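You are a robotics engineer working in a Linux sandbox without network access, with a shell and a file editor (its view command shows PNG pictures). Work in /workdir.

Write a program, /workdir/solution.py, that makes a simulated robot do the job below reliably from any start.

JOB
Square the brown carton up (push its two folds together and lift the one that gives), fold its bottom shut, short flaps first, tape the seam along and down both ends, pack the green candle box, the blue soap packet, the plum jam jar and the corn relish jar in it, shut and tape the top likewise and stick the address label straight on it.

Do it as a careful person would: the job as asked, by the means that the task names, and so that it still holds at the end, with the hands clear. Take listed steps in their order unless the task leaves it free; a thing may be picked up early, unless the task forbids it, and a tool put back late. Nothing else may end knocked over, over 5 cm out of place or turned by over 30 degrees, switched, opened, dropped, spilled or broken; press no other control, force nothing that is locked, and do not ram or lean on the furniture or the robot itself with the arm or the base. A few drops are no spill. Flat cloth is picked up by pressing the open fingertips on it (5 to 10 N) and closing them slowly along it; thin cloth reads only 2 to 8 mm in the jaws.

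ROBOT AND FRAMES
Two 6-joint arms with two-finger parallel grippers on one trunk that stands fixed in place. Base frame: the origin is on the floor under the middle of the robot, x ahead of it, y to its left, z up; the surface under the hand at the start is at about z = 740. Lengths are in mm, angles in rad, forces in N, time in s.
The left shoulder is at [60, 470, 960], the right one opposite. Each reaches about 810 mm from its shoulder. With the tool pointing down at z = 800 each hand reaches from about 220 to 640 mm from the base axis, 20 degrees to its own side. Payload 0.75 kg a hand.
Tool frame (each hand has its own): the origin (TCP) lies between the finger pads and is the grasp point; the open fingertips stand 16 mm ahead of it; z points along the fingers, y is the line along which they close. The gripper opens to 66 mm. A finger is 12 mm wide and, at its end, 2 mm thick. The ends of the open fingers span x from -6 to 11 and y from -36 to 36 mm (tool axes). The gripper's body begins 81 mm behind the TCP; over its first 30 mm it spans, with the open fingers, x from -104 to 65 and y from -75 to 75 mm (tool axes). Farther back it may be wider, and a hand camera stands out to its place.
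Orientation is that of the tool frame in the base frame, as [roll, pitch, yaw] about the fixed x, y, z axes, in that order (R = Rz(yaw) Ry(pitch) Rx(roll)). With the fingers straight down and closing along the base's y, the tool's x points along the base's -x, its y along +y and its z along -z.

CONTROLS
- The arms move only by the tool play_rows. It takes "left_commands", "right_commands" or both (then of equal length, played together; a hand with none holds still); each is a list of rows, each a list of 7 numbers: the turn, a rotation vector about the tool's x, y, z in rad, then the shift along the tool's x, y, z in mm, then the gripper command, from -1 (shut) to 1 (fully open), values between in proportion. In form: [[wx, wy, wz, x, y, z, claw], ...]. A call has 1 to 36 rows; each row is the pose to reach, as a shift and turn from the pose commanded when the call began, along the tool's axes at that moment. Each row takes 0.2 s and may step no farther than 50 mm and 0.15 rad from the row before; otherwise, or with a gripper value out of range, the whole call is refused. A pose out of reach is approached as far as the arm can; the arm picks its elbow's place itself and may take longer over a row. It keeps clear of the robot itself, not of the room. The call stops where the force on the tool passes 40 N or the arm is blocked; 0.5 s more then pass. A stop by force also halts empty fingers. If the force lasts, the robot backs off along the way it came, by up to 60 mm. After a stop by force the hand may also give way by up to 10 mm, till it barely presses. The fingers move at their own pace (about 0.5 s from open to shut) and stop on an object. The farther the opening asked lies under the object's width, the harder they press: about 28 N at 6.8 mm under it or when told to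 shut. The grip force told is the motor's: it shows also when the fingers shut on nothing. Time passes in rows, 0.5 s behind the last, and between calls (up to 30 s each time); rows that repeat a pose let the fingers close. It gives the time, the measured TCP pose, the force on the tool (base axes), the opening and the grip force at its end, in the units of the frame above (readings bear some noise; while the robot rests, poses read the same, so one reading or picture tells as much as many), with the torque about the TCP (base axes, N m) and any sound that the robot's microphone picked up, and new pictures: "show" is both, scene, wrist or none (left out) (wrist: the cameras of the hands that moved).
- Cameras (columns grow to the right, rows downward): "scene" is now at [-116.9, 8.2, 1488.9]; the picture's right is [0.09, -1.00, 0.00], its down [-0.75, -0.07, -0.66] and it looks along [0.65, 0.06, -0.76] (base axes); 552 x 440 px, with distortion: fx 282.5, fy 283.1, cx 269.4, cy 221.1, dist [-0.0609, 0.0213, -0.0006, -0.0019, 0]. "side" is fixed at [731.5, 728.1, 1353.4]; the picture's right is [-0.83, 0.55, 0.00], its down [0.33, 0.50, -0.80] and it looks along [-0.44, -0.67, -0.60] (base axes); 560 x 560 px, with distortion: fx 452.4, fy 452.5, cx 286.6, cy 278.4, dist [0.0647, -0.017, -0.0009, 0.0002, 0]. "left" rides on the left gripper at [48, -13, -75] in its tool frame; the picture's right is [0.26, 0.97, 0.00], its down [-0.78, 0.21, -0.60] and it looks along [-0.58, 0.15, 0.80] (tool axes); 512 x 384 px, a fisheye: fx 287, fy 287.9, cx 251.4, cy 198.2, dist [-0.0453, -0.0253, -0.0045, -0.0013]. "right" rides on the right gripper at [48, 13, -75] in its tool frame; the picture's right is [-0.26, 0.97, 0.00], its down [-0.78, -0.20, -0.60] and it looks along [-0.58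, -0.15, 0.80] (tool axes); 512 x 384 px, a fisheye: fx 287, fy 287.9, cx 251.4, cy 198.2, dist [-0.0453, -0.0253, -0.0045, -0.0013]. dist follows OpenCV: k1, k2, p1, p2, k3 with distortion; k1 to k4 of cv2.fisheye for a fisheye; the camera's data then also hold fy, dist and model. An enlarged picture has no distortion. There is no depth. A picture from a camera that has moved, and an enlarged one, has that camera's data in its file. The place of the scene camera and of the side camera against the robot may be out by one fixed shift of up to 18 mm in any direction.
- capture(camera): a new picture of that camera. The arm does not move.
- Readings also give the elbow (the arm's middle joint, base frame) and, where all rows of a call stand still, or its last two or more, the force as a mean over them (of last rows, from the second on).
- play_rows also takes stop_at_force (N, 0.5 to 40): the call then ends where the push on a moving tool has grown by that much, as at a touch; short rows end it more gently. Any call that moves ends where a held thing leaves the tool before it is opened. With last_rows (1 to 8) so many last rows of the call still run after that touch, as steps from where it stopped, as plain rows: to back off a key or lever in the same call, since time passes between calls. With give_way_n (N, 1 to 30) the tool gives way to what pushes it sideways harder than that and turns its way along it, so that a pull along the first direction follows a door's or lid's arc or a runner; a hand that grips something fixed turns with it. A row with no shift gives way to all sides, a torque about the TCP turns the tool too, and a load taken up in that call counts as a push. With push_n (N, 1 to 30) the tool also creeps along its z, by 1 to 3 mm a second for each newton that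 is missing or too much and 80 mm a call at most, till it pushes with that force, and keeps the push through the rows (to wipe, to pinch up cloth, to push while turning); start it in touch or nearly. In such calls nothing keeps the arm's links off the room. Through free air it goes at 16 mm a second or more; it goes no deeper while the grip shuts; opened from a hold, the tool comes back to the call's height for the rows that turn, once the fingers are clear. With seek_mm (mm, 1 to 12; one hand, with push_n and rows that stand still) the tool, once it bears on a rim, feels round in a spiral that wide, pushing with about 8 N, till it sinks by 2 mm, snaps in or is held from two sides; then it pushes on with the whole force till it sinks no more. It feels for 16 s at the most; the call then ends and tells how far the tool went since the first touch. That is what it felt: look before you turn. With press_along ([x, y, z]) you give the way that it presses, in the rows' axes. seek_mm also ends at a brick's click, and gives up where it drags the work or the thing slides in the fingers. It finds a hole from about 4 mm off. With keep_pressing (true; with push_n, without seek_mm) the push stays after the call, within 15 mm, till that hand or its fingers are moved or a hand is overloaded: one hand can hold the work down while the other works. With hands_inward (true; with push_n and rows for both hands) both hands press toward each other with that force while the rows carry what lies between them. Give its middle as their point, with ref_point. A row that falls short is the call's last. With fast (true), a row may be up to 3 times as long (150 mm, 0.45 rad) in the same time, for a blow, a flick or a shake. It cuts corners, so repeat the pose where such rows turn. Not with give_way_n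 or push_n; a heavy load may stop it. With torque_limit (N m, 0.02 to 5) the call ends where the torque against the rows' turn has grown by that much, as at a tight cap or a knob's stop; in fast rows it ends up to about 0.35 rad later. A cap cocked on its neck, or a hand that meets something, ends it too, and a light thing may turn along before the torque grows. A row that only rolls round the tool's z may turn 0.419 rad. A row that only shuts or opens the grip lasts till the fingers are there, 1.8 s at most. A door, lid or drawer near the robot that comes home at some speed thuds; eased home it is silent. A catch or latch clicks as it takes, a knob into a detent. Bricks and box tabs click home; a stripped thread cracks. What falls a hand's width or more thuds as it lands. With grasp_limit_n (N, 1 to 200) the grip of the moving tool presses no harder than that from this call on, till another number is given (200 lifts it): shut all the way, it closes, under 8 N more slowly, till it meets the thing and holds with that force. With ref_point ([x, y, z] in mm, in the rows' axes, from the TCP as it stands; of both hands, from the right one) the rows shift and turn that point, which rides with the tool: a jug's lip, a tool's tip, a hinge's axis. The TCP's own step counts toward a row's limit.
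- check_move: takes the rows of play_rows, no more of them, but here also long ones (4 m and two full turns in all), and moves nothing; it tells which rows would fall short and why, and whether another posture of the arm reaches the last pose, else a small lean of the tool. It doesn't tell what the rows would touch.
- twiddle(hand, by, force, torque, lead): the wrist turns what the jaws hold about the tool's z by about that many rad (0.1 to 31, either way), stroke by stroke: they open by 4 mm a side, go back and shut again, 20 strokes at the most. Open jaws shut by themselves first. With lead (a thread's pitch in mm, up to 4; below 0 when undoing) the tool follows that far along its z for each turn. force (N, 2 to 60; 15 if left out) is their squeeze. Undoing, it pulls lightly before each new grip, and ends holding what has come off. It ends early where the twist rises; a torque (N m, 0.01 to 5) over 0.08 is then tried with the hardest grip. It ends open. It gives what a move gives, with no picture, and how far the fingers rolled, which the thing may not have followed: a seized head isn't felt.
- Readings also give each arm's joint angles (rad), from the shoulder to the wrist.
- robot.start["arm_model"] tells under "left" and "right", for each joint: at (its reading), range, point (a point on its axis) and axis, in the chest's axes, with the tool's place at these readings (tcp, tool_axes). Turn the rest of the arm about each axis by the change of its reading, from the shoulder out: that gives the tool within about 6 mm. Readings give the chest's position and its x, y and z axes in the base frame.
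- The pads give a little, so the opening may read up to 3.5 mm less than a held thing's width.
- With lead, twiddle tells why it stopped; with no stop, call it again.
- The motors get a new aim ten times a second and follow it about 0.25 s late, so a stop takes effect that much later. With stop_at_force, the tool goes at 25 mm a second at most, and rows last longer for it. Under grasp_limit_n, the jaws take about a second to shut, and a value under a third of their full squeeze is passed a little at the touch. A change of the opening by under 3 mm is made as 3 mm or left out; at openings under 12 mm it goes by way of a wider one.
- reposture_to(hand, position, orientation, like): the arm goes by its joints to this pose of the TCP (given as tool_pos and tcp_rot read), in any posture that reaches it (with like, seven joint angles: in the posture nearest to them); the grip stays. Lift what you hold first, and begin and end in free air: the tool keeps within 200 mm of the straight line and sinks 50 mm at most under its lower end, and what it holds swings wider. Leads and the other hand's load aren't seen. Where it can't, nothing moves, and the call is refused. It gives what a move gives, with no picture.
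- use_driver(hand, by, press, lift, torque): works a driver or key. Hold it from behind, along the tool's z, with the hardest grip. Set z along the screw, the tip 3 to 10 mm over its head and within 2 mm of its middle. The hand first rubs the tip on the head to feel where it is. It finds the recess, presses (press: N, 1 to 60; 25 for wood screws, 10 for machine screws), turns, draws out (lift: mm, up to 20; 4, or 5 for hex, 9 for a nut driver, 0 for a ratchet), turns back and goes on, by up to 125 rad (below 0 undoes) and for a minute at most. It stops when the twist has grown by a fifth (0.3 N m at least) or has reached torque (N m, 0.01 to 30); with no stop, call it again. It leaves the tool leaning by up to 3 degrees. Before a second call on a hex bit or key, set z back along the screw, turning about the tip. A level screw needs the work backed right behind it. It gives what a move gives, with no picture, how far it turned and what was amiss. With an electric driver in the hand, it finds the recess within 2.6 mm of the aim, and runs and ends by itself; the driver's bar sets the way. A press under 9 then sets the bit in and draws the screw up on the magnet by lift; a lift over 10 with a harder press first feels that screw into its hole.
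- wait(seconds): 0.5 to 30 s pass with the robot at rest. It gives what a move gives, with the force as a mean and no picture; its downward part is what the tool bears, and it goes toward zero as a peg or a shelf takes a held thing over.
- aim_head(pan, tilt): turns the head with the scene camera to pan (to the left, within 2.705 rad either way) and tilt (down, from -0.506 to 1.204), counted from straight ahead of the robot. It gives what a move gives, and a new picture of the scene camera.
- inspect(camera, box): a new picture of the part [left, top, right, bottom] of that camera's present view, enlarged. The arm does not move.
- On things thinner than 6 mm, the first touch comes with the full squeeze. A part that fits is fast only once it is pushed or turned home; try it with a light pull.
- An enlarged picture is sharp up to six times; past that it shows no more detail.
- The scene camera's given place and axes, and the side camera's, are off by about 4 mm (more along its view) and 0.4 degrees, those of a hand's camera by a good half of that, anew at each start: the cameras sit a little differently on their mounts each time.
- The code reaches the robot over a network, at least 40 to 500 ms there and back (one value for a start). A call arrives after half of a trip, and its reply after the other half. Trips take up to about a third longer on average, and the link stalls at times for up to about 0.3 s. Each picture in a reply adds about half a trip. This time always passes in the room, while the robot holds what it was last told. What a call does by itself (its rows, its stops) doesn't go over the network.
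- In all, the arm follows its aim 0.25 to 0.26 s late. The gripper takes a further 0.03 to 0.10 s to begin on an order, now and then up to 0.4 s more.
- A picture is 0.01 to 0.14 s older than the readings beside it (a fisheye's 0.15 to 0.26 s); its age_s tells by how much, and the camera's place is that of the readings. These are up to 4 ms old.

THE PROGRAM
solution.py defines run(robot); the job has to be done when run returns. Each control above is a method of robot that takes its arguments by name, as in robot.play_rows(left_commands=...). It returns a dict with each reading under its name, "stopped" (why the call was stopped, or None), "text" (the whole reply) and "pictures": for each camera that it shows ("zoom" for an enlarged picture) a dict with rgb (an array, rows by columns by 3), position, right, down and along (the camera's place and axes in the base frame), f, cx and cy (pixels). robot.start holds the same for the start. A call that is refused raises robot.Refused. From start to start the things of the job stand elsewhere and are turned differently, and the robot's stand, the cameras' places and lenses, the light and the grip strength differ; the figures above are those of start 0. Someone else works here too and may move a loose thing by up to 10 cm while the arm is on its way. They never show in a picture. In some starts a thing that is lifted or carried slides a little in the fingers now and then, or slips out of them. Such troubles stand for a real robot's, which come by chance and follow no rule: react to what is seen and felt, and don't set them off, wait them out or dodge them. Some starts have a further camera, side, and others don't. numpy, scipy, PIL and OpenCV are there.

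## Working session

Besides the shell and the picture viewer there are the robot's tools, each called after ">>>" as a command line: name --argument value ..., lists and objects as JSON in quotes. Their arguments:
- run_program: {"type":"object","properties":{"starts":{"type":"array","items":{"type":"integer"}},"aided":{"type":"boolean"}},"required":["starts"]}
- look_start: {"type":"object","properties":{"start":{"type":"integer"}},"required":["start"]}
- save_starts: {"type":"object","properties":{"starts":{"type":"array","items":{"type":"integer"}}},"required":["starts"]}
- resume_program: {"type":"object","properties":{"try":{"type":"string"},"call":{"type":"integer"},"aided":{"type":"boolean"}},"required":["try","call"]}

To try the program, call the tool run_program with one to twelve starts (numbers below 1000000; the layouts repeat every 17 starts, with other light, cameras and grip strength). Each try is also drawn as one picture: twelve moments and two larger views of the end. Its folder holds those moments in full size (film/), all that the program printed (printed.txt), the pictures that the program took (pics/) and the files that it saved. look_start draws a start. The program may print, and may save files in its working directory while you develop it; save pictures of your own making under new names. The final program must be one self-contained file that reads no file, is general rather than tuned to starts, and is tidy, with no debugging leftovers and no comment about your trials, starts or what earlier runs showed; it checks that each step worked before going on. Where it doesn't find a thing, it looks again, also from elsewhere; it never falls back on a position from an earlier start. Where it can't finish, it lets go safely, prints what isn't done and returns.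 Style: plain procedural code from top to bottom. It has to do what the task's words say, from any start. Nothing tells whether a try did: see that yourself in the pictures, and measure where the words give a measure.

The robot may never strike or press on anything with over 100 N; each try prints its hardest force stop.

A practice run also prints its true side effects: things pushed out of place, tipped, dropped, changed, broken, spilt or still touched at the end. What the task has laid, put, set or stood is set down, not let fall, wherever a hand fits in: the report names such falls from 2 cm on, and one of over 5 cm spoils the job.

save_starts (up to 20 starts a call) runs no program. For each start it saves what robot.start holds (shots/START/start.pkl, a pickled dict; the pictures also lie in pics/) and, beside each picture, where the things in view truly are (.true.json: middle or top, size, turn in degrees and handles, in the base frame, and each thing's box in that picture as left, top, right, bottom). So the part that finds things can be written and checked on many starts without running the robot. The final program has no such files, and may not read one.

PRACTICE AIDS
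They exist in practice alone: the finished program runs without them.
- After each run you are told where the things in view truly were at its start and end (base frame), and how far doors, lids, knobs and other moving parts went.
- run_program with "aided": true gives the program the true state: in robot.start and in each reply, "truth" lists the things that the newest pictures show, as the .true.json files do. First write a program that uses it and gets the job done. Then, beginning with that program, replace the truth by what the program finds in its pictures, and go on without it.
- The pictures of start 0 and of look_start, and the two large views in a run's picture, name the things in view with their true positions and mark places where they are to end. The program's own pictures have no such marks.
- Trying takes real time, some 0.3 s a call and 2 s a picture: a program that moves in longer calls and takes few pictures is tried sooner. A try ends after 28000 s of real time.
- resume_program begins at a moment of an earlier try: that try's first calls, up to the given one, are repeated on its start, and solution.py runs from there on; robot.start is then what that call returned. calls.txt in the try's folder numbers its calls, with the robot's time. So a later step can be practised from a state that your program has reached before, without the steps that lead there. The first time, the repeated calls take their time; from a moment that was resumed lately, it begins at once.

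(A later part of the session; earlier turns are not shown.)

View /workdir/tmp/m.png

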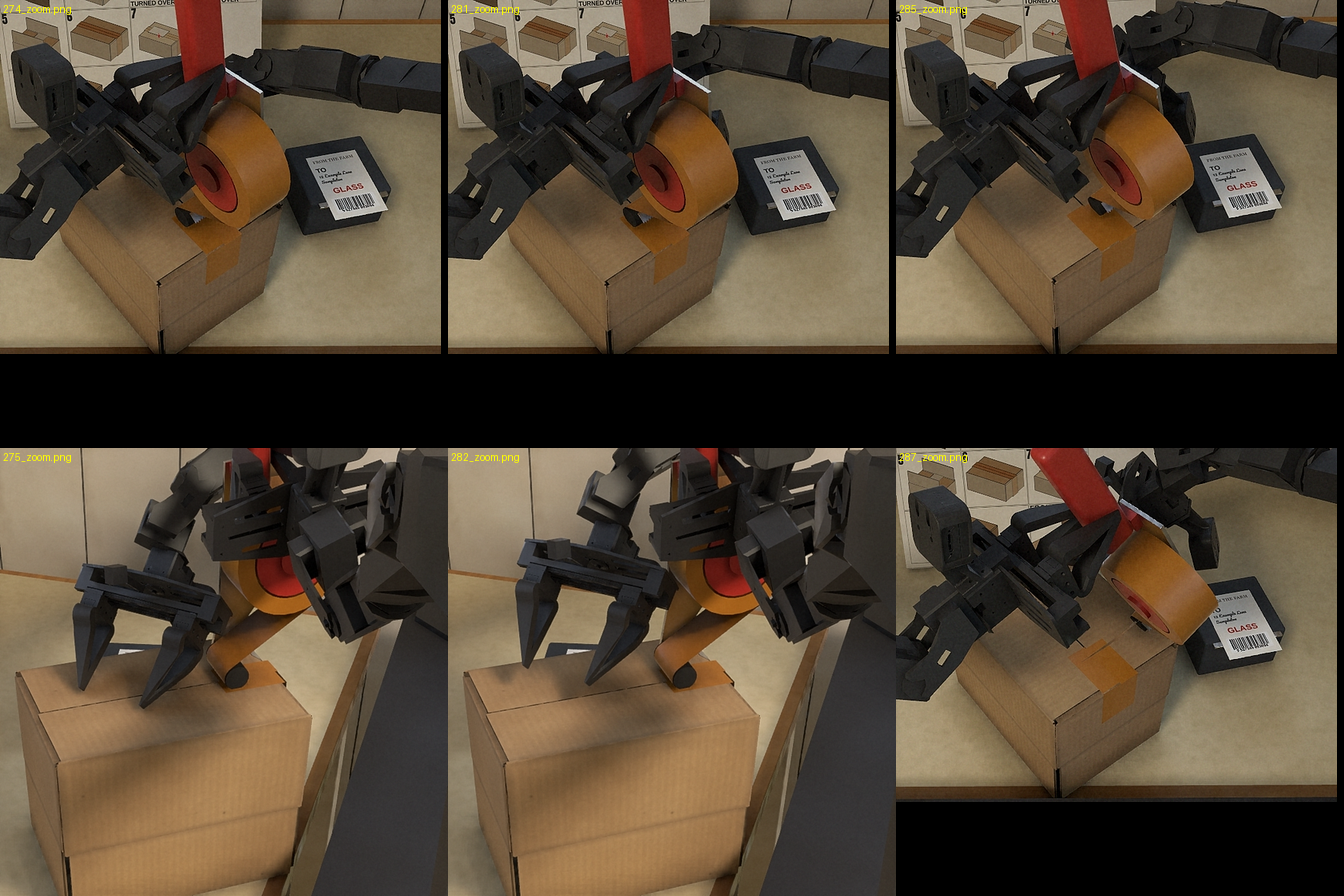

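```bash
cd /workdir
cat work4.py; cat model.py; cat dry.py
```

```text
# ------------------------------------------------------ the top and the label

LABEL_PLACE = -39.0  # across the carton


def far_flap_keys(azimuth, lean, flip):
    """The shut left fingers fold the far flap and hold it on their own side of the seam."""
    R = slanting(azimuth, lean, flip)
    keys = [tips_at(on_short_flap(1, b, r, fold), R, 0)
            for fold, b, r in ((0, 0, 66), (25, 0, 62), (45, 5, 58), (70, 18, 56), (90, 28, 55), (102, 28, 55))]
    return [shifted(keys[0], 25 * box_axes()[0] + 8 * Z), *keys, shifted(keys[-1], 110 * Z + 10 * box_axes()[1])]


def shut_top():
    """The goods lie under the far flap, so that one is held until the back flap covers it."""
    keys = approach({'left': lambda: [far_flap_keys(azimuth, lean, flip) for azimuth in (215, 235)
                                      for lean in (35, 28) for flip in (1, -1)],
                     'right': lambda: [creasing_keys(-1, 0, 170, roll, flip)
                                       for roll in (0, 10, -10, -20) for flip in (1, -1)]}, look_at_carton)
    half = len(keys['right']) // 2 + 1
    play({h: k[1:7] for h, k in keys.items()}, step=6)
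    set_box(folds=[-40, 95, -40, 92])
    note('short flaps'); peek()
    move('right', *keys['right'][7:half], step=6)
    move('right', *keys['right'][half:], step=10)
    back = approach({'right': lambda: back_flap_options(-45)}, look_at_carton, ('carton',))['right']
    move('right', *back[1:-5], step=7)
    set_box(folds=[-40, 90, 88, 92])
    note('back flap'); peek()
    move('left', keys['left'][-1], step=15)
    front = approach({'left': lambda: front_flap_options(-45)}, look_at_carton)['left']
    move('left', *front[1:], step=7)
    hold_seam(back[-5:])


def label_key(centre, yaw, slant, flip, tilt, opening):
    """The key that has the flat label by the right corner of its free end."""
    right, ahead = heading(yaw), heading(yaw + 90)
    R = axes((ahead * sind(slant) - right * cosd(slant)) * cosd(tilt) - Z * sind(tilt), flip * Z)
    return tips_at(centre - 43 * ahead + 16 * right, R, opening)


def labelling_keys(slant, tilt, flip):
    centre, yaw = WORLD['things']['address label']
    pinch, ahead = label_key(centre, yaw, slant, flip, tilt, 36), heading(yaw + 90)
    there = label_key(at(0, LABEL_PLACE, 0), yaw_of(WORLD['box']['u']) - 90, slant, flip, 4, 0)
    return [shifted(pinch, -45 * pinch[1][:, 2] * [1, 1, 0] - 15 * ahead), pinch, shifted(pinch, 10 * Z - 10 * ahead, 0),
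            shifted(pinch, 40 * Z - 20 * ahead, 0), shifted(pinch, 130 * Z - 20 * ahead, 0),
            shifted(there, 110 * Z), shifted(there, 75 * Z), shifted(there, 10 * Z)]


def pressing_options(places, opening):
    return [[shifted(key, up * Z) for key in (tips_at(at(*place), R, opening) for place in places) for up in (25, 0, 25)]
            for R in (slanting(-90, lean, flip) for lean in (15, 25, 35) for flip in (1, -1))]


def label_slip(centre, yaw):
    """See how the label, which droops from the fingers, is shifted and turned from where it should be."""
    def model(x):
        ends = np.cumsum([-57 * Y, *[28.5 * turn(X, -share * x[3]) @ Y for share in (0, 0.7, 1.1, 1.25)]], 0)
        strips = np.array([[end + 38 * s * X for end in ends[i:i + 2] for s in (1, -1)] for i in range(4)])
        return list(centre + [x[0], x[1], 0] + strips @ (turn(Z, yaw + x[2]) @ turn(Y, x[4])).T)

    picture = zoom(centre, 140)
    x, _, match = fit(picture, evidence(picture, like_paper(picture)), model, [0, 0, 0, 24, -4], [8, 8, 8, 6, 2],
                      (40, 30, 20, 12, 8, 5, 4, 4))
    log('   label in hand', x, round(match, 2))
    if match < 0.3:
        raise Trouble('the label is not in the fingers')
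    return np.append(x[:2] - np.clip(x[:2], -5, 5), 0), x[2]


def check_label():
    picture, yaw = look_at_carton(), yaw_of(WORLD['box']['u']) - 90
    up = (RIM['upright'] + 2 - TABLE - LOOKS['address label'][1]) * Z
    x, match, _ = locate(picture, 2 * like_paper(picture) - 1, lambda x: [thing_parts('address label', x)[0] + up],
                         [(*at(0, LABEL_PLACE, 0)[:2], yaw + more) for more in (0, -15, 15)], [30, 30, 15], 40)
    log('   label on top', where(np.r_[x[:2], 0])[:2], round(x[2] - yaw, 1), round(match, 2))
    if match < 0.5 or abs(x[2] - yaw) > 8:
        raise Trouble('the label is not straight on the carton')


def stick_label():
    """The right hand lays the label down from its far end on; the left one holds it and presses it on."""
    park('left')
    keys = approach({'right': lambda: [labelling_keys(slant, tilt, flip) for tilt in (10, 22)
                                       for slant in (25, 10, 40) for flip in (1, -1)]},
                    lambda: look_at('address label'), ('carton', 'arm', 'feeder'))['right']
    planned, yaw = at(0, LABEL_PLACE, 0), yaw_of(WORLD['box']['u'])
    move('right', keys[1], step=10)
    settle('right'); see_label('at')
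    jaws('right', 0); note('shut')
    move('right', *keys[2:5], step=10)
    move('right', *keys[5:7], step=16)
    settle('right'); see_label('over')
    shift, twist = label_slip(planned + 75 * Z, yaw - 90)
    look_at_carton()
    u, n = box_axes()
    R = turn(Z, yaw_of(u) - yaw - twist)
    laid = at(0, LABEL_PLACE, 0) + R @ (keys[7][0] - planned - shift), R @ keys[7][1], 0
    move('right', *[shifted(laid, (up - 10) * Z + up**2 / 170 * u) for up in (70, 55, 40, 25, 10)], step=6); see_label('up 10')
    places = [(a, LABEL_PLACE + b, 0) for a, b in ((28, 10), (-28, 10), (-28, -20), (28, -20))]
    press = approach({'left': lambda: pressing_options(places, 27)}, look_at_carton, ('carton',))['left']
    move('left', press[1], step=8)
    bear('left', 7); see_label('held')
    move('right', shifted(aim('right'), 8 * Z, 16), shifted(aim('right'), 8 * Z, 16))
    withdraw('right', 60, step=8); see_label('gone')
    park('right')
    for i in range(2, len(press) - 1, 3):
        ease('left')
        move('left', *press[i:i + 3], step=10)
        bear('left', 8)
    ease('left')
    withdraw('left', 80)
    park('left'); see_label('end')
    check_label()


# --------------------------------------------------------------- the carton
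# Carton axes: u runs along the long walls (away from the right arm), n across them
# (toward the left arm). A point (a, b, c) is counted from the middle of the upper opening.

LONG, SHORT, HIGH, FLAP, CARD = 240.0, 170.0, 101.0, 85.0, 3.5
RIM = {'standing': TABLE + FLAP + HIGH + 1, 'upright': TABLE + HIGH + 2}
GOODS = {'green candle box': (100, 40, 40), 'blue soap packet': (70, 45, 30),
         'plum jam jar': (52, 52, 67), 'corn relish jar': (52, 52, 67)}


def box_axes():
    u = WORLD['box']['u']
    return u, np.cross(Z, u)


def set_box(**changes):
    """Note how the carton is: its state, its middle on the table, u and the walls' angle."""
    box = WORLD.setdefault('box', {})
    box.update(changes)
    box['middle'] = np.r_[box['middle'][:2], TABLE]
    u, n = box_axes()
    length = LONG + SHORT * abs(cosd(box['wall'])) + 2 * CARD
    width = SHORT * sind(box['wall']) + 2 * CARD
    if box['state'] == 'lying':
        size = np.array([length, HIGH + 2 * FLAP, width])
    else:
        folds = np.array(box['folds'])
        size = np.array([length, width - 2 * FLAP * min(0, *sind(folds)),
                         RIM[box['state']] - TABLE + FLAP * max(0, *cosd(folds))])
    WORLD['blocks']['carton'] = block(box['middle'] + Z * size[2] / 2, size, np.c_[u, n, Z])


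def at(a, b, c):
    u, n = box_axes()
    return WORLD['box']['middle'] + a * u + b * n + (RIM[WORLD['box']['state']] - TABLE + c) * Z


def where(point):
    return np.array([*box_axes(), Z]) @ (point - at(0, 0, 0))


def on_long_flap(side, a, r, fold):
    """A point on a long flap's outer face, r from its crease; side=1 is the left arm's side."""
    return at(a, side * (SHORT / 2 + 1 - r * sind(fold) + 2 * cosd(fold)),
              r * cosd(fold) + 2 * sind(fold))


def on_short_flap(end, b, r, fold):
    """A point on a short flap's outer face, r from its crease; end=1 is the far end."""
    return at(end * (LONG / 2 - r * sind(fold) + 2 * cosd(fold)), b,
              r * cosd(fold) + 2 * sind(fold) - 4)


def slanting(azimuth, lean, flip):
    """Fingers down, their tips leaning the way that is turned from u toward n by azimuth."""
    return leaning(turn(Z, azimuth) @ WORLD['box']['u'], lean, flip)
"""Kinematics-only stand-in: dry.py [-v] START... (all stages)"""
import sys,pickle,json,glob,time,numpy as np
from scipy.spatial.transform import Rotation as Rot
import core as K, mk
class Fake:
    class Refused(Exception): pass
    def __init__(s,n):
        s.start=pickle.load(open(f'shots/{n}/start.pkl','rb')); T={}
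        for f in glob.glob(f'shots/{n}/pics/*.true.json'):
            for t in json.load(open(f))['things']: T[t['name']]=t
        if 'red tape gun' not in T:
            c,y={4:((480,370),-82),9:((640,330),-82),13:((610,450),-82),14:((560,390),-60),16:((570,470),-82)}[n]
            T['red tape gun']={'name':'red tape gun','centre':[*c,769],'size':[307,125,58],'yaw':y}
        s.start['truth']=list(T.values()); s.r=dict(s.start); s.calls=0; s.pics=0
        s.cmd={h:(np.array(s.r[h+'_tool_pos']),Rot.from_euler('xyz',s.r[h+'_tcp_rot']).as_matrix()) for h in K.HANDS}
        s.q={h:np.delete(np.array(s.r[h+'_joint angles']),2) for h in K.HANDS}; s.qc={h:s.q[h].copy() for h in K.HANDS}
    def out(s,dt=0.1):
        s.calls+=1; s.r=dict(s.r); s.r['time']=round(s.r['time']+dt,1); s.r['stopped']=None; s.r['text']=''; return s.r
    def play_rows(s,**kw):
        r=s.out(0)
        for h in K.HANDS:
            rows=kw.get(h+'_commands')
            if not rows: continue
            assert len(rows)<=36
            p0,R0=s.cmd[h]
            for row in rows:
                p=p0+R0@row[3:6]; R=R0@Rot.from_rotvec(row[:3]).as_matrix(); q=K.inverse(h,p,R,s.qc[h])
                if q is None: print('DRY: out of reach',s.M['LINK']['stage'],h,p); continue
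                if np.abs(q-s.qc[h]).max()>0.7: print('DRY: jump',s.M['LINK']['stage'],h,p,(q-s.qc[h]).round(2).tolist())
                s.qc[h]=q; w,sag=K.softness(q); s.q[h]=np.clip(s.q[h],q+sag-w,q+sag+w)
            s.cmd[h]=(p,R); pm,Rm=K.forward(h,s.q[h])
            r[h+'_tool_pos']=pm.tolist(); r[h+'_tcp_rot']=Rot.from_matrix(Rm).as_euler('xyz').tolist()
            r[h+'_joint angles']=np.insert(s.q[h],2,0).tolist(); r[h+'_finger_gap']=max(33*(1+rows[-1][6]),s.width(h)); n=len(rows)
        r['time']=round(r['time']+0.2*n+0.6,1)
        return r
    def width(s,h): return s.M['LINK'].get('dry width') if h=='left' and s.M['LINK'].get('dry width') else 2.5
    def wait(s,seconds): return s.out(seconds)
    def capture(s,camera): return s.out()
    def inspect(s,camera,box): return s.out()
    def aim_head(s,pan,tilt): return s.out()
LEAF=[[f+96,e-210,0] for f,e in zip([640,670,660,670,545,572,560,590,730,730,680,620,610,740,700,570,690],[220,230,170,130,170,230,90,160,130,110,50,170,240,160,120,150,230])]
def one(n):
    import io,contextlib
    buf=io.StringIO()
    with contextlib.redirect_stdout(buf):
        t=time.time(); R=Fake(n); M={'DRY':True,'VERBOSE':'-v' in sys.argv,'TRUE_LEAFLET':'-l' in sys.argv}; exec(compile(mk.source(f'\nSTAGES={mk.ALL!r}\n'),'sol','exec'),M); R.M=M
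        def feel(ds,reach,**kw): M['play']({h:[M['shifted'](M['aim'](h),(18 if h=='right' and len(ds)>1 else 10)*d)] for h,d in ds.items()}); return True
        def survey():
            W=M['WORLD']; W.update(blocks={},things={}); M['park'](*K.HANDS); T={t['name']:t for t in R.start['truth']}; t=T['brown carton']; u=-K.heading(t['yaw'])
            M['set_box'](state='lying',middle=np.array(t['centre'])-85*u,u=u,wall=2.2,folds=[0]*4)
            for k in (*M['GOODS'],'red tape gun','address label'): M['set_thing'](k,[*T[k]['centre'][:2],T[k]['yaw']])
            M['set_thing']('leaflet',LEAF[n]); M['choose_station']()
        for k in ('calibrate','look_at_carton','look_at','look_at_goods','look_from_hand','look_at_held_gun','likeliest','check_label','glance'): M[k]=lambda *a,**k:None
        M['tape_lies']=lambda *a:True
        M['label_slip']=lambda *k:(np.zeros(3),0)
        def grip(name,options,width,*a,g=M['grip']): M['LINK']['dry width']=width; return g(name,options,width,*a)
        def let_go(o,g=M['let_go']): M['LINK']['dry width']=0; return g(o)
        def attempt(step,*a): M['WORLD']['doubts']=[]; return step(*a)
        M.update(grip=grip,let_go=let_go,attempt=attempt)
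        M['survey']=survey; exec(open('dry_more.py').read(),M)
        M['feel']=feel; M['squeeze']=lambda:12; M['press_folds']=lambda f:None; M['span']=lambda c=iter(range(0,-1000,-10)):next(c); M['bear']=lambda *a:None; M['run'](R)
    return f"--- {n}: {R.calls} calls {R.r['time']} s, cpu {time.time()-t:.0f} "+' '.join(f'{k}({v})' for k,v in M['LINK'].get('warn',{}).items() if v)+"\n"+buf.getvalue()
if __name__=='__main__':
    from multiprocessing import Pool
    starts=[int(a) for a in sys.argv[1:] if a[0]!='-'] or range(17)
    with Pool(2) as P:
        for s in P.imap(one,starts): print(s,end='')
```

```bash
cd /workdir && cat look1.py; cat tmp/S.py tmp/tp.py
```

```text
# ------------------------------------------------------------------ looking

ERRORS = {'left': np.zeros(12), 'right': np.zeros(12), 'scene': np.zeros(6)}


def spin(degrees):
    return Rotation.from_rotvec(np.radians(degrees)).as_matrix()


def moved(picture, pivot, change):
    """The picture with its camera shifted by change[:3] and turned about a pivot by change[3:]."""
    R = spin(change[3:])
    return {**picture, 'position': pivot + change[:3] + R @ (picture['position'] - pivot),
            'axes': R @ picture['axes']}


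def influences(hand, q):
    """How a hand's camera shifts and turns for a degree of each joint, and for errors of its mount."""
    position, R = forward(hand, q)
    columns = [10 * np.r_[p - position, np.degrees(rotvec(M @ R.T))]
               for p, M in (forward(hand, q + d) for d in np.radians(np.eye(6) / 10))]
    return np.c_[np.array(columns).T, np.kron(np.eye(2), R)]


def glance(hand):
    LINK['reply'] = LINK['robot'].wait(seconds=0.5)
    reply = LINK['robot'].capture(camera=hand)
    return moved(develop(reply, hand), reading(hand)[0], influences(hand, joints(hand)) @ ERRORS[hand])


def zoom(point, half):
    """An enlarged picture from the head, half mm to either side of a point."""
    view = WORLD['view']
    size = view['size']
    reach = half * view['f'] / ((point - view['position']) @ view['axes'][:, 2]) * size / size[0]
    centre = np.clip(project(view, point), reach, size - 1 - reach)
    reply = LINK['robot'].inspect(camera='scene', box=[int(v) for v in (*centre - reach, *centre + reach)])
    picture = develop(reply, 'zoom')
    return moved(picture, picture['position'], ERRORS['scene'])


def viewing_postures(hand, point, direction, spread, distance):
    """Postures from which a hand's camera looks at a point, about along a direction."""
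    rng, found = np.random.default_rng(1), []
    mount, view = np.array([48, -13 * SIDE[hand], -75]), axes([-0.58, 0.15 * SIDE[hand], 0.8], Y)
    for _ in range(600):
        ray = unit(direction + [*rng.normal(0, spread, 2), 0])
        R = axes(ray, rng.normal(size=3)) @ view.T
        position = point - distance * ray - R @ mount
        found += [q for q in postures(hand, position, R)
                  if position[0] > 250 and joint_margin(q) > 0.3 and q[4] > 0.4 and abs(q[3]) < 1.7 and q[2] > 0.7]
    if not found:
        raise Trouble(f'the {hand} camera cannot be brought to see {point.round()}')
    room = clearance(hand, found, OPEN, ('arm',))
    return np.array(found)[room >= min(50, np.median(room))]


def most_unlike(found, count):
    picked = [found[0]]
    while len(picked) < count:
        picked.append(found[np.argmax(np.min([np.linalg.norm((found - q) / found.std(0), axis=1) for q in picked], 0))])
    return sorted(picked, key=lambda q: q[5])


def camera_error(picture, pivot, parts, guess, doubt):
    """How the camera would have to be moved to see the carton where it was thought to be."""
    return fit(picture, evidence(picture, like_flat_card(picture)),
               lambda x: list((np.array(parts) - pivot - x[:3]) @ spin(x[3:]) + pivot),
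               guess, [40, 40, 40, 6, 6, 6], [reach for reach in (40, 30, 20, 12, 8, 5, 4, 4) if reach <= doubt])


def solve_errors(views, parts):
    """Put what the cameras see down to the joints' offsets, the mounts and the carton's own place."""
    columns = {'left': slice(0, 12), 'right': slice(12, 24), 'scene': slice(24, 30)}
    spread = np.array([0.7, 0.2, 0.2, 2, 2, 2, 2, 2, 2, 0.3, 0.3, 0.3] * 2 + [8, 8, 8, 0.3, 0.3, 0.3, 50, 50, 5])
    errors = np.zeros(33)
    for doubt in (40, 20, 8):
        normal, right, good = np.diag(spread**-2), np.zeros(33), []
        for camera, picture, pivot, influence in views:
            slopes = np.zeros((6, 33))
            slopes[:, columns[camera]] = influence
            slopes[:, 30:] = -np.c_[np.eye(6)[:, :2], np.r_[np.radians(np.cross(Z, pivot - WORLD['box']['middle'])), Z]]
            error, certainty, match = camera_error(picture, pivot, parts, slopes @ errors, doubt)
            if doubt == 8: log('   view', camera, error, error - slopes @ errors, round(match, 2))
            if match > 0.6:
                certainty = np.linalg.inv(np.linalg.inv(certainty) + np.diag([0.5, 0.5, 0.5, 0.15, 0.15, 0.15])**2)
                normal += slopes.T @ certainty @ slopes
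                right += slopes.T @ certainty @ error
                good.append(camera)
        errors = np.linalg.solve(normal, right)
    if min(good.count(hand) for hand in HANDS) < 3:
        raise Trouble('the cameras do not agree on the carton')
    return {camera: errors[part] for camera, part in columns.items()}


def calibrate():
    """Each hand's camera and the head look at the flat carton, so that all three agree on places."""
    middle, views = WORLD['box']['middle'], []
    for hand in HANDS:
        for q in most_unlike(viewing_postures(hand, middle, -Z, 0.4, 330), 5):
            travel(hand, q, OPEN)
            views.append((hand, glance(hand), reading(hand)[0], influences(hand, joints(hand))))
        park(hand)
    picture = look_at_carton()
    if np.linalg.norm(WORLD['box']['middle'] - middle) > 4:
        raise Trouble('the carton was moved')
    views.append(('scene', picture, picture['position'], np.eye(6)))
    ERRORS.update(solve_errors(views, carton_parts('lying', carton_guess())))
    for hand in HANDS:
        offset = ARM[hand]['offset'] = np.radians(ERRORS[hand][:6])
        q = ARM[hand]['q'] + offset
        ARM[hand].update(q=q, target=ARM[hand]['target'] + offset, aim=(*forward(hand, q), OPEN))
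    look_at_carton()
    look_at_goods()
    look_at('address label')
    look_for(['leaflet'], WORLD['things']['leaflet'][0], 340)


def carton_guess(yaw=0, wall=0):
    box = WORLD['box']
    return np.r_[box['middle'], yaw_of(box['u']) + yaw, box['wall'] + wall, box['folds'],
                 [90 * (box['state'] == 'upright')] * 4]


def find_carton(picture, yaws, walls, reach):
    state, flat = WORLD['box']['state'], WORLD['box']['wall'] < 5 and walls == (0,)
    upper, lower = {'lying': (1, 1), 'standing': (10, 4), 'upright': (12, 0.1)}[state]
    spread = [30, 30, 0.1 if state == 'lying' else 1, 10, 0.1 if flat else 2 if state == 'upright' else 10,
              *[upper] * 4, *[lower] * 4]
    likeness = like_flat_card(picture) if flat else like_card(picture)
    return locate(picture, evidence(picture, likeness), lambda x: carton_parts(state, x),
                  [carton_guess(yaw, wall) for yaw in yaws for wall in walls], spread, reach)


def look_at_carton(yaws=(0, -12, 12), walls=(0,), reach=130):
    for half in (290, 380, 480):
        picture = zoom(WORLD['blocks']['carton'][0], half)
        x, match, _ = find_carton(picture, yaws, walls, reach)
        saw_carton(x, match)
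        if match > 0.5:
            set_box(middle=x[:2], u=heading(x[3]), wall=x[4])
            return picture
        yaws, walls, reach = range(-48, 49, 12), (0, -20, 20), reach + 60
    raise Trouble('the carton is not to be seen')


def likeliest(picture, changes, yaws=(0,)):
    """Of some changes that may have come over the carton, the first, unless a picture speaks for another."""
    before, marks = WORLD['box'], []
    for change in changes:
        WORLD['box'] = {**before, **change}
        marks.append(find_carton(picture, yaws, (0,), 30 * len(yaws))[2])
    WORLD['box'] = before
    log('   marks', np.round(marks))
    marks[0] += 0.08 * abs(marks[0])
    return changes[int(np.argmax(marks))]


def set_thing(name, x):
    centre, R = np.array([x[0], x[1], TABLE + LOOKS[name][1]]), turn(Z, x[2])
    WORLD['things'][name] = centre, x[2]
    if name == 'address label':
        WORLD['blocks']['feeder'] = block(centre + R @ [0, 14, -37], [120, 142, 78], R)
    elif name == 'leaflet':
        WORLD['blocks'][name] = block(centre + R @ turn(Y, -54) @ [0, 0, -30], [336, 426, 66], R @ turn(Y, -54))
    else:
        WORLD['blocks'][name] = block(centre, GOODS.get(name, (307, 125, 58)), R)


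def find(picture, name, place, yaws, reach):
    """Look for a thing round a place in a picture, note it if it is there, and say how well it matches."""
    likeness = LOOKS[name][2](picture)
    signs = 2 * likeness - 1 if name == 'address label' else evidence(picture, likeness)
    if 'jar' in name:
        centre, yaw = WORLD['things']['red tape gun']
        signs = np.minimum(signs, 1 - silhouette(picture, thing_parts('red tape gun', [*centre[:2], yaw])))
    x, match, _ = locate(picture, signs, lambda x: thing_parts(name, x), [(*place[:2], yaw) for yaw in yaws],
                         [30, 30, 0.1 if 'jar' in name else 15], reach)
    saw_thing(name, x, match)
    if match > 0.3:
        set_thing(name, x)
    return match


def turns_of(name, yaw):
    return [0] if 'jar' in name else yaw + np.arange(-80, 81, 16) / (1.6 if name in ('leaflet', 'address label') else 1)


def look_for(names, place, half, yaw=0):
    """Find things with the head camera, in ever wider views."""
    for wider in (1, 1.35, 1.8):
        picture = zoom(place, wider * half)
        names = [name for name in names if find(picture, name, place, turns_of(
            name, WORLD['things'].get(name, (place, yaw))[1]), 1.2 * wider * half) <= 0.3]
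        if not names:
            return
    raise Trouble(f'the {names[0]} is not to be seen')


def look_at(name):
    look_for([name], WORLD['things'][name][0], 260 if name == 'red tape gun' else 180)


def look_at_goods():
    names = [name for name in ('red tape gun', *GOODS) if name in WORLD['blocks']]
    places = np.array([WORLD['things'][name][0] for name in names])
    look_for(names, (places.min(0) + places.max(0)) / 2, 300)


def look_from_hand(name):
    """Where the left hand's camera does not see a thing close by, the head looks for it."""
    centre, yaw = WORLD['things'][name]
    match = find(glance('left'), name, centre, [yaw], 30)
    if match < (0.3 if np.linalg.norm(WORLD['things'][name][0] - centre) < 12 else 0.6):
        set_thing(name, [*centre[:2], yaw])
        if WORLD.pop('confirmed', None) != name:
            park('left')
            look_at_goods()
            WORLD['confirmed'] = np.linalg.norm(WORLD['things'][name][0] - centre) < 8 and name


def choose_station():
    WORLD['station'] = np.array([np.clip(WORLD['box']['middle'][0] - 55, 365, 392), 5, TABLE])


def survey():
    """Find everything on the table."""
    WORLD.update(blocks={}, things={})
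    CASTS.clear()
    park(*HANDS)
    view = develop(LINK['robot'].aim_head(pan=0.0, tilt=0.9), 'scene')
    WORLD['view'] = {key: view[key] for key in ('position', 'axes', 'f', 'middle', 'size')}
    set_box(state='lying', middle=on_plane(view, view['middle'] + [0, 20], TABLE), u=Y, wall=2.2, folds=[0, 0, 0, 0])
    look_at_carton(range(-30, 31, 15), reach=250)
    look_at_carton()
    middle = WORLD['box']['middle']
    look_for(['red tape gun', *GOODS], middle + [60, 390, 0], 340, -90)
    look_for(['address label'], middle + [100, -300, 75], 260, -90)
    look_for(['leaflet'], middle + [360, 0, 130], 420)
    choose_station()
"""loads the program's namespace for offline work"""
import sys,glob,json,pickle,numpy as np,cv2; sys.path.insert(0,'/workdir')
np.set_printoptions(precision=1,suppress=True,linewidth=200)
for _f in ['core.py','model.py','sight.py']+sorted(glob.glob('/workdir/look?.py')): exec(compile(open(_f).read(),_f,'exec'))
from vis import load
def draw(pic,parts,im=None,col=(0,255,0)):
    im=pic['rgb'][...,::-1].copy() if im is None else im
    w,n=outline(pic,parts)
    for p in project(pic,w@np.vstack(parts)): cv2.circle(im,tuple(np.round(p*8).astype(int)),6,col,-1,cv2.LINE_AA,3)
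    return im
def sheet(ims,cols,w,h,f='/workdir/tmp/m.png'):
    ims=[cv2.resize(i,(w,h),interpolation=cv2.INTER_AREA) for i in ims]; ims+=[ims[0]*0]*(-len(ims)%cols)
    cv2.imwrite(f,np.vstack([np.hstack(ims[i:i+cols]) for i in range(0,len(ims),cols)]))
def unpickle(f):
    f=open(f,'rb')
    while True:
        try: yield pickle.load(f)
        except EOFError: return
"""offline: pictures of a run with the program's state at that time"""
import sys; sys.path.insert(0,'/workdir'); sys.path.insert(0,'/workdir/tmp')
import mk,glob,json,pickle,numpy as np,cv2
from pic import files
exec(compile(mk.source(),'sol','exec'))
def log(*a): print(*a)
def unpickle(f):
    f=open(f,'rb')
    while True:
        try: yield pickle.load(f)
        except EOFError: return
def shots(run,start):
    S=list(_shots(run,start)); CASTS.clear()
    for x in S[:18]:
        cam=files(run,start,[x[0]])[0].split('_')[-1][:-4]
        if cam not in CASTS: x[4]()
    return S
def _shots(run,start):
    d=glob.glob(f'/workdir/runs/{run:03d}_start{start}')[0]
    for call,stage,truth,arms,box in unpickle(d+'/truth.pkl'):
        def get(call=call,box=box):
            f=files(run,start,[call])[0]; raw=json.load(open(f[:-3]+'json')); raw['rgb']=cv2.imread(f)[...,::-1].copy()
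            from vis import load
            cam=f.split('_')[-1][:-4]; p=develop({'pictures':{cam:load(f) if 'position' not in raw else raw}},cam); WORLD.update(blocks={},things=dict(box['things']),box=dict(box)); ERRORS.update(box['errors'])
            return moved(p,p['position'],ERRORS['scene']) if 'zoom' in f else p
        yield call,stage,{t['name']:t for t in truth},box,get
def state(run,start,call):
    for c,b in unpickle(glob.glob(f'/workdir/runs/{run:03d}_start{start}')[0]+'/state.pkl'):
        if c==call: a,w,e=pickle.loads(b); ARM.update(a); WORLD.clear(); WORLD.update(w); ERRORS.update(e); LINK['stage']=''; return
    raise KeyError(call)
```

```bash
cd /workdir && cat sight.py
```

```text
# ------------------------------------------------------------------- seeing
# A thing is modelled as convex parts, each an array of corners, and its outline is fitted to
# an evidence map: 1 where a picture has the thing's colour, -1 where not, 0 where it may be hidden.

CASTS = {}


def project(picture, points):
    d = (points - picture['position']) @ picture['axes']
    return picture['middle'] + picture['f'] * d[..., :2] / np.maximum(d[..., 2:], 20)


def on_plane(picture, pixels, height):
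    flat = (np.asarray(pixels, float) - picture['middle']) / picture['f']
    rays = flat @ picture['axes'][:, :2].T + picture['axes'][:, 2]
    return picture['position'] + rays * (height - picture['position'][2]) / rays[..., 2:]


def colour_cast(red, yellow):
    """Card is redder than the table by a fixed step; how far it is off its usual colour is the camera's doing."""
    hue = red - yellow / 3
    card = max(np.arange(0.02, 0.28, 0.01), key=lambda c: np.prod([np.mean(abs(hue - h) < 0.025) for h in (c, c - 0.1)]))
    return np.median(np.c_[red, yellow][abs(hue - card) < 0.03], 0) - [0.255, 0.345]


def develop(reply, camera):
    """Free a picture of distortion and colour cast, and split it into redness, yellowness and brightness."""
    raw = reply['pictures'][camera]
    rgb, f, middle = np.asarray(raw['rgb']), raw['f'], np.array([raw['cx'], raw['cy']])
    if raw.get('model') == 'fisheye':
        lens = np.array([[f, 0, middle[0]], [0, raw['fy'], middle[1]], [0, 0, 1.0]])
        f, middle = 260.0, np.array([340.0, 240.0])
        plain = np.array([[f, 0, middle[0]], [0, f, middle[1]], [0, 0, 1.0]])
        rgb = cv2.fisheye.undistortImage(rgb, lens, np.array(raw['dist'], float), None, plain, (680, 480))
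    red, green, blue = cv2.split(np.log(cv2.GaussianBlur(rgb.astype(np.float32), (0, 0), 0.8) + 4))
    red, yellow, light = red - green, green - blue, np.exp(np.maximum(np.maximum(red, green), blue))
    light /= np.percentile(light, 90)
    if camera not in CASTS:
        CASTS[camera] = colour_cast(red[light > 0.5], yellow[light > 0.5]).astype(np.float32)
    return {'position': np.array(raw['position'], float), 'f': f, 'middle': middle,
            'axes': np.c_[raw['right'], raw['down'], raw['along']], 'rgb': rgb, 'size': np.array(red.shape[::-1]),
            'red': red - CASTS[camera][0], 'yellow': yellow - CASTS[camera][1], 'light': light}


def ramp(value, zero, one):
    return np.clip((value - zero) / (one - zero), 0, 1).astype(np.float32)


def evidence(picture, likeness):
    """What is dark or colourful, and unlike the thing, may be in front of it."""
    red, yellow, light = picture['red'], picture['yellow'], picture['light']
    hidden = (light < np.where(yellow < 0.13, 0.52, 0.33)) | (abs(red - 0.18) > 0.24) | (yellow > 0.58)
    hidden = cv2.morphologyEx((hidden & (likeness < 0.5)).astype(np.uint8), cv2.MORPH_OPEN, np.ones((5, 5)))
    return ((2 * likeness - 1) * (1 - cv2.dilate(hidden, np.ones((5, 5))))).astype(np.float32)


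def sample(image, pixels):
    return cv2.remap(image, pixels.astype(np.float32), None, cv2.INTER_LINEAR)


def outline(picture, parts):
    """Points on the parts' joint outline, as weights on their corners, and its outward normals."""
    hulls, first = [], 0
    for part in parts:
        hulls.append(first + cv2.convexHull(project(picture, part).astype(np.float32), returnPoints=False)[:, 0])
        first += len(part)
    corners = np.vstack(parts)
    pixels = project(picture, corners)
    start, end = np.concatenate(hulls), np.concatenate([np.roll(h, -1) for h in hulls])
    along = pixels[end] - pixels[start]
    length = np.linalg.norm(along, axis=1) + 1e-6
    total = np.cumsum(np.minimum(length, 600))
    marks = np.arange(2, total[-1], 4)
    edge = np.searchsorted(total, marks)
    share = ((total[edge] - marks) / np.minimum(length, 600)[edge])[:, None]
    weights = np.eye(first)[start[edge]] * share + np.eye(first)[end[edge]] * (1 - share)
    normals = (along[:, ::-1] * [1, -1] / length[:, None])[edge]
    beside = project(picture, weights @ corners)[:, None] + normals[:, None] * [[2.5], [5], [8]]
    outer = sample(1 - silhouette(picture, parts), beside).min(1) > 0.9
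    return weights[outer], normals[outer]


def find_edges(signs, pixels, normals, reach):
    """How far along each normal the thing's edge lies, and how clear it is.

    An edge against what may hide the thing counts only where it lies outside the outline.
    """
    offsets = np.arange(-reach - 4, reach + 4.1, 0.5)
    sums = np.cumsum(sample(signs, pixels[:, None] + normals[:, None] * offsets[:, None]), 1)
    inside, outside = (sums[:, 8:-8] - sums[:, :-16]) / 8, (sums[:, 16:] - sums[:, 8:-8]) / 8
    offsets = offsets[8:-8] - 0.25
    filled = sums[:, 8:-8] - sums[:, [sums.shape[1] // 2]] > 1.4 * offsets
    clear = np.minimum(inside, 0.6 * (filled & (offsets > -1)) - outside)
    best = np.argmax((inside - outside) * (clear > 0.25) - 0.3 * abs(offsets) / reach, 1)
    return offsets[best], ramp(clear[np.arange(len(best)), best], 0.25, 0.6)


def fit(picture, signs, model, guess, spread, reaches=(24, 16, 10, 6, 4, 4)):
    """Fit model(x) to the evidence, with x about guess give or take spread.

    Returns x, its inverse covariance and the share of the outline in view that lies on an edge.
    """
    guess, spread = np.array(guess, float), np.array(spread, float)
    x, certainty, match = guess, np.eye(len(guess)), 0
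    for reach in reaches:
        weights, normals = outline(picture, model(x))
        if len(weights) < 8:
            return guess, np.diag(spread**-2), 0
        pixels, *moved = (project(picture, weights @ np.vstack(model(x + d)))
                          for d in (0, *np.diag(spread / 100)))
        slopes = 100 * np.sum((moved - pixels) * normals, -1).T
        miss, clear = find_edges(signs, pixels, normals, reach)
        step = np.zeros(len(x))
        for width in (reach / 2, reach / 3, reach / 5, reach / 5):
            trust = clear / (1 + ((miss - slopes @ step) / width)**2)**2 / 6
            certainty = slopes.T * trust @ slopes + np.eye(len(x))
            step = np.linalg.solve(certainty, slopes.T * trust @ miss + (guess - x) / spread)
        x = x + step * spread
        in_view = abs(sample(signs, pixels[:, None] + normals[:, None] * [[-3], [3]])).min(1) > 0
        match = np.sum(in_view * clear * (abs(miss - slopes @ step) < 2.5)) / (in_view.sum() + 8)
    return x, certainty / np.outer(spread, spread), match


def silhouette(picture, parts, scale=1.0):
    image = np.zeros([int(n * scale) for n in picture['red'].shape], np.float32)
    for part in parts:
        pixels = np.round(((project(picture, part) + 0.5) * scale - 0.5) * 8).astype(np.int32)
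        cv2.fillConvexPoly(image, cv2.convexHull(pixels), 1, shift=3)
    return image


def locate(picture, signs, model, guesses, spread, reach):
    """Slide each guess over the table by up to reach, then fit the best ones; x begins with the place.

    Returns x, the share of the outline that matches, and marks that grow with the area that does.
    """
    small = cv2.resize(signs, [n // 4 for n in signs.shape[::-1]], interpolation=cv2.INTER_AREA)

    def slide(x, reach):
        parts = model(x)
        centre = np.vstack(parts).mean(0)
        pad = int(min(80, reach * picture['f'] / np.linalg.norm(centre - picture['position']) / 4))
        shape = silhouette(picture, parts, 0.25)
        scores = cv2.matchTemplate(np.pad(small, pad), 1.6 * shape - 0.6 * cv2.dilate(shape, np.ones((5, 5))),
                                   cv2.TM_CCORR)
        _, score, _, best = cv2.minMaxLoc(scores)
        shift = on_plane(picture, project(picture, centre) + 4 * (np.array(best) - pad), centre[2]) - centre
        return score, np.r_[x[:2] + shift[:2], x[2:]]

    slid = sorted((slide(np.array(x, float), reach) for x in guesses), key=lambda s: -s[0])
    fits = [fit(picture, signs, model, slide(x, reach / 4)[1], spread, (16, 10, 6, 4, 4)) for _, x in slid[:3]]
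    return max(((x, match, slide(x, 0)[0] * (3 + match)) for x, _, match in fits), key=lambda f: f[2])


# ------------------------------------------------------ what things look like

CUBE = np.array([(i, j, k) for i in (0, 1) for j in (0, 1) for k in (0, 1)], float)


def carton_parts(state, x):
    """x: middle, yaw, the walls' angle, then the folds of the upper and of the lower flaps.

    The flaps are counted front, far, back, near.
    """
    u, wall = heading(x[3]), x[4]
    if state == 'lying':
        frame, height = np.c_[u, -Z, np.cross(Z, u)], CARD + SHORT / 2 * sind(wall)
    else:
        frame, height = np.c_[u, np.cross(Z, u), Z], RIM[state] - TABLE - HIGH / 2
    corners = [LONG / 2 * i * X + SHORT / 2 * j * heading(wall) for i, j in ((-1, 1), (1, 1), (1, -1), (-1, -1))]
    parts = []
    for i, corner in enumerate(corners):
        side = corners[(i + 1) % 4] - corner
        along = unit(side)
        out, crease = np.array([-along[1], along[0], 0]), HIGH / 2 + 1 - 4 * (i % 2)
        parts.append(corner - crease * Z + CUBE @ [side, CARD * out, 2 * crease * Z])
        for up, fold in ((Z, x[5 + i]), (-Z, x[9 + i])):
            flap, face = up * cosd(fold) - out * sind(fold), out * cosd(fold) + up * sind(fold)
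            parts.append(corner + CARD * along + crease * up + CARD / 2 * (out - face)
                         + CUBE @ [side - 2 * CARD * along, CARD * face, FLAP * flap])
    return list(np.array(parts) @ frame.T + x[:3] + height * Z)


def slab(low, high):
    return low + CUBE * np.subtract(high, low)


def drum(x, y, radius, low, high):
    return np.array([(x + radius * cosd(a), y + radius * sind(a), z) for a in range(0, 360, 15) for z in (low, high)])


def like_card(p):
    """Card is redder than the table, in sun and shade; by how much depends on the camera."""
    hue = p['red'] - p['yellow'] / 3
    plain = hue[(abs(p['yellow'] - 0.33) < 0.17) & (abs(p['red'] - 0.22) < 0.19) & (p['light'] > 0.33)]
    table, card = 0.045, 0.165
    for _ in range(4):
        table, card = (np.median(np.append(plain[abs(plain - c) < 0.05], c)) for c in (table, card))
    step = max(card - table, 0.08)
    return (ramp(hue, table + 0.2 * step, table + 0.8 * step) * (p['red'] > table + 0.09)
            * (hue < card + 0.13) * (p['yellow'] < 0.6) * (p['light'] > 0.3))


def like_flat_card(p):
    """Lit evenly, card can be told from the table's wooden rim, which is yellower."""
    likeness, yellow = like_card(p), cv2.blur(p['yellow'], (3, 3))
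    usual = np.median(np.append(yellow[likeness > 0.9], 0.35))
    return likeness * ramp(yellow, usual + 0.08, usual + 0.04)


def like_red(p):
    return ramp(p['red'] - p['yellow'] / 2, 0.3, 0.55)


def like_tape(p):
    """Tape is orange, or pink where it glares."""
    orange = np.minimum(ramp(p['yellow'], 0.45, 0.7), ramp(p['red'], 0.25, 0.42))
    return np.maximum(orange, ramp(cv2.blur(p['red'] - p['yellow'] / 3, (3, 3)), 0.15, 0.19) * (p['light'] > 0.5))


def like_paper(p):
    white = np.minimum(ramp(p['yellow'], 0.2, 0.11), ramp(p['light'], 0.35, 0.65))
    return cv2.morphologyEx(white, cv2.MORPH_CLOSE, np.ones((7, 7)))


def like_leaflet(p):
    palest = np.percentile(p['yellow'][p['light'] > np.median(p['light'])], 10)
    pale = ramp(cv2.blur(p['yellow'], (3, 3)), palest + 0.07, palest + 0.02) * (p['light'] > 0.45)
    return cv2.morphologyEx(pale, cv2.MORPH_CLOSE, np.ones((5, 5)))


# For each thing: its parts about its middle, the middle's height, and how like it a pixel is.
LOOKS = {
    'red tape gun': ([slab((-153, -28, -17), (-30, -6, 13)), drum(32, 8, 54, -24, 24), drum(141, -50.5, 12, -24, 16)],
                     29, lambda p: np.maximum(like_red(p), like_tape(p))),
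    'leaflet': ([slab((-164, -210, -1), (164, 210, 1)) @ turn(Y, -54).T], 133, like_leaflet),
    'address label': ([slab((-38, -57, 0), (38, 57, 0.3))], 75, like_paper),
    'green candle box': ([slab((-50, -20, -20), (50, 20, 20))], 20,
                         lambda p: np.minimum(ramp(p['red'], 0.05, -0.2), ramp(p['yellow'], -0.2, -0.05))),
    'blue soap packet': ([slab((-35, -22.5, -15), (35, 22.5, 15))], 15,
                         lambda p: np.minimum(ramp(p['red'], 0.05, -0.2), ramp(p['yellow'], 0.05, -0.15))),
    'plum jam jar': ([drum(0, 0, 25, 23, 33.5), drum(0, 0, 24.5, -29, 20)], 33.5,
                     lambda p: ramp(p['red'] - p['yellow'] / 2, 0.14, 0.36)),
    'corn relish jar': ([drum(0, 0, 25, 23, 33.5), drum(0, 0, 24.5, -29, 20)], 33.5,
                        lambda p: np.minimum(ramp(p['yellow'] - p['red'], 0.14, 0.3), ramp(abs(p['red'] - 0.18), 0.28, 0.18))),
}


def thing_parts(name, x):
    """x: the middle's place on the table and the yaw."""
    return [part @ about_z(np.radians(x[2])).T + [x[0], x[1], TABLE + LOOKS[name][1]] for part in LOOKS[name][0]]
```

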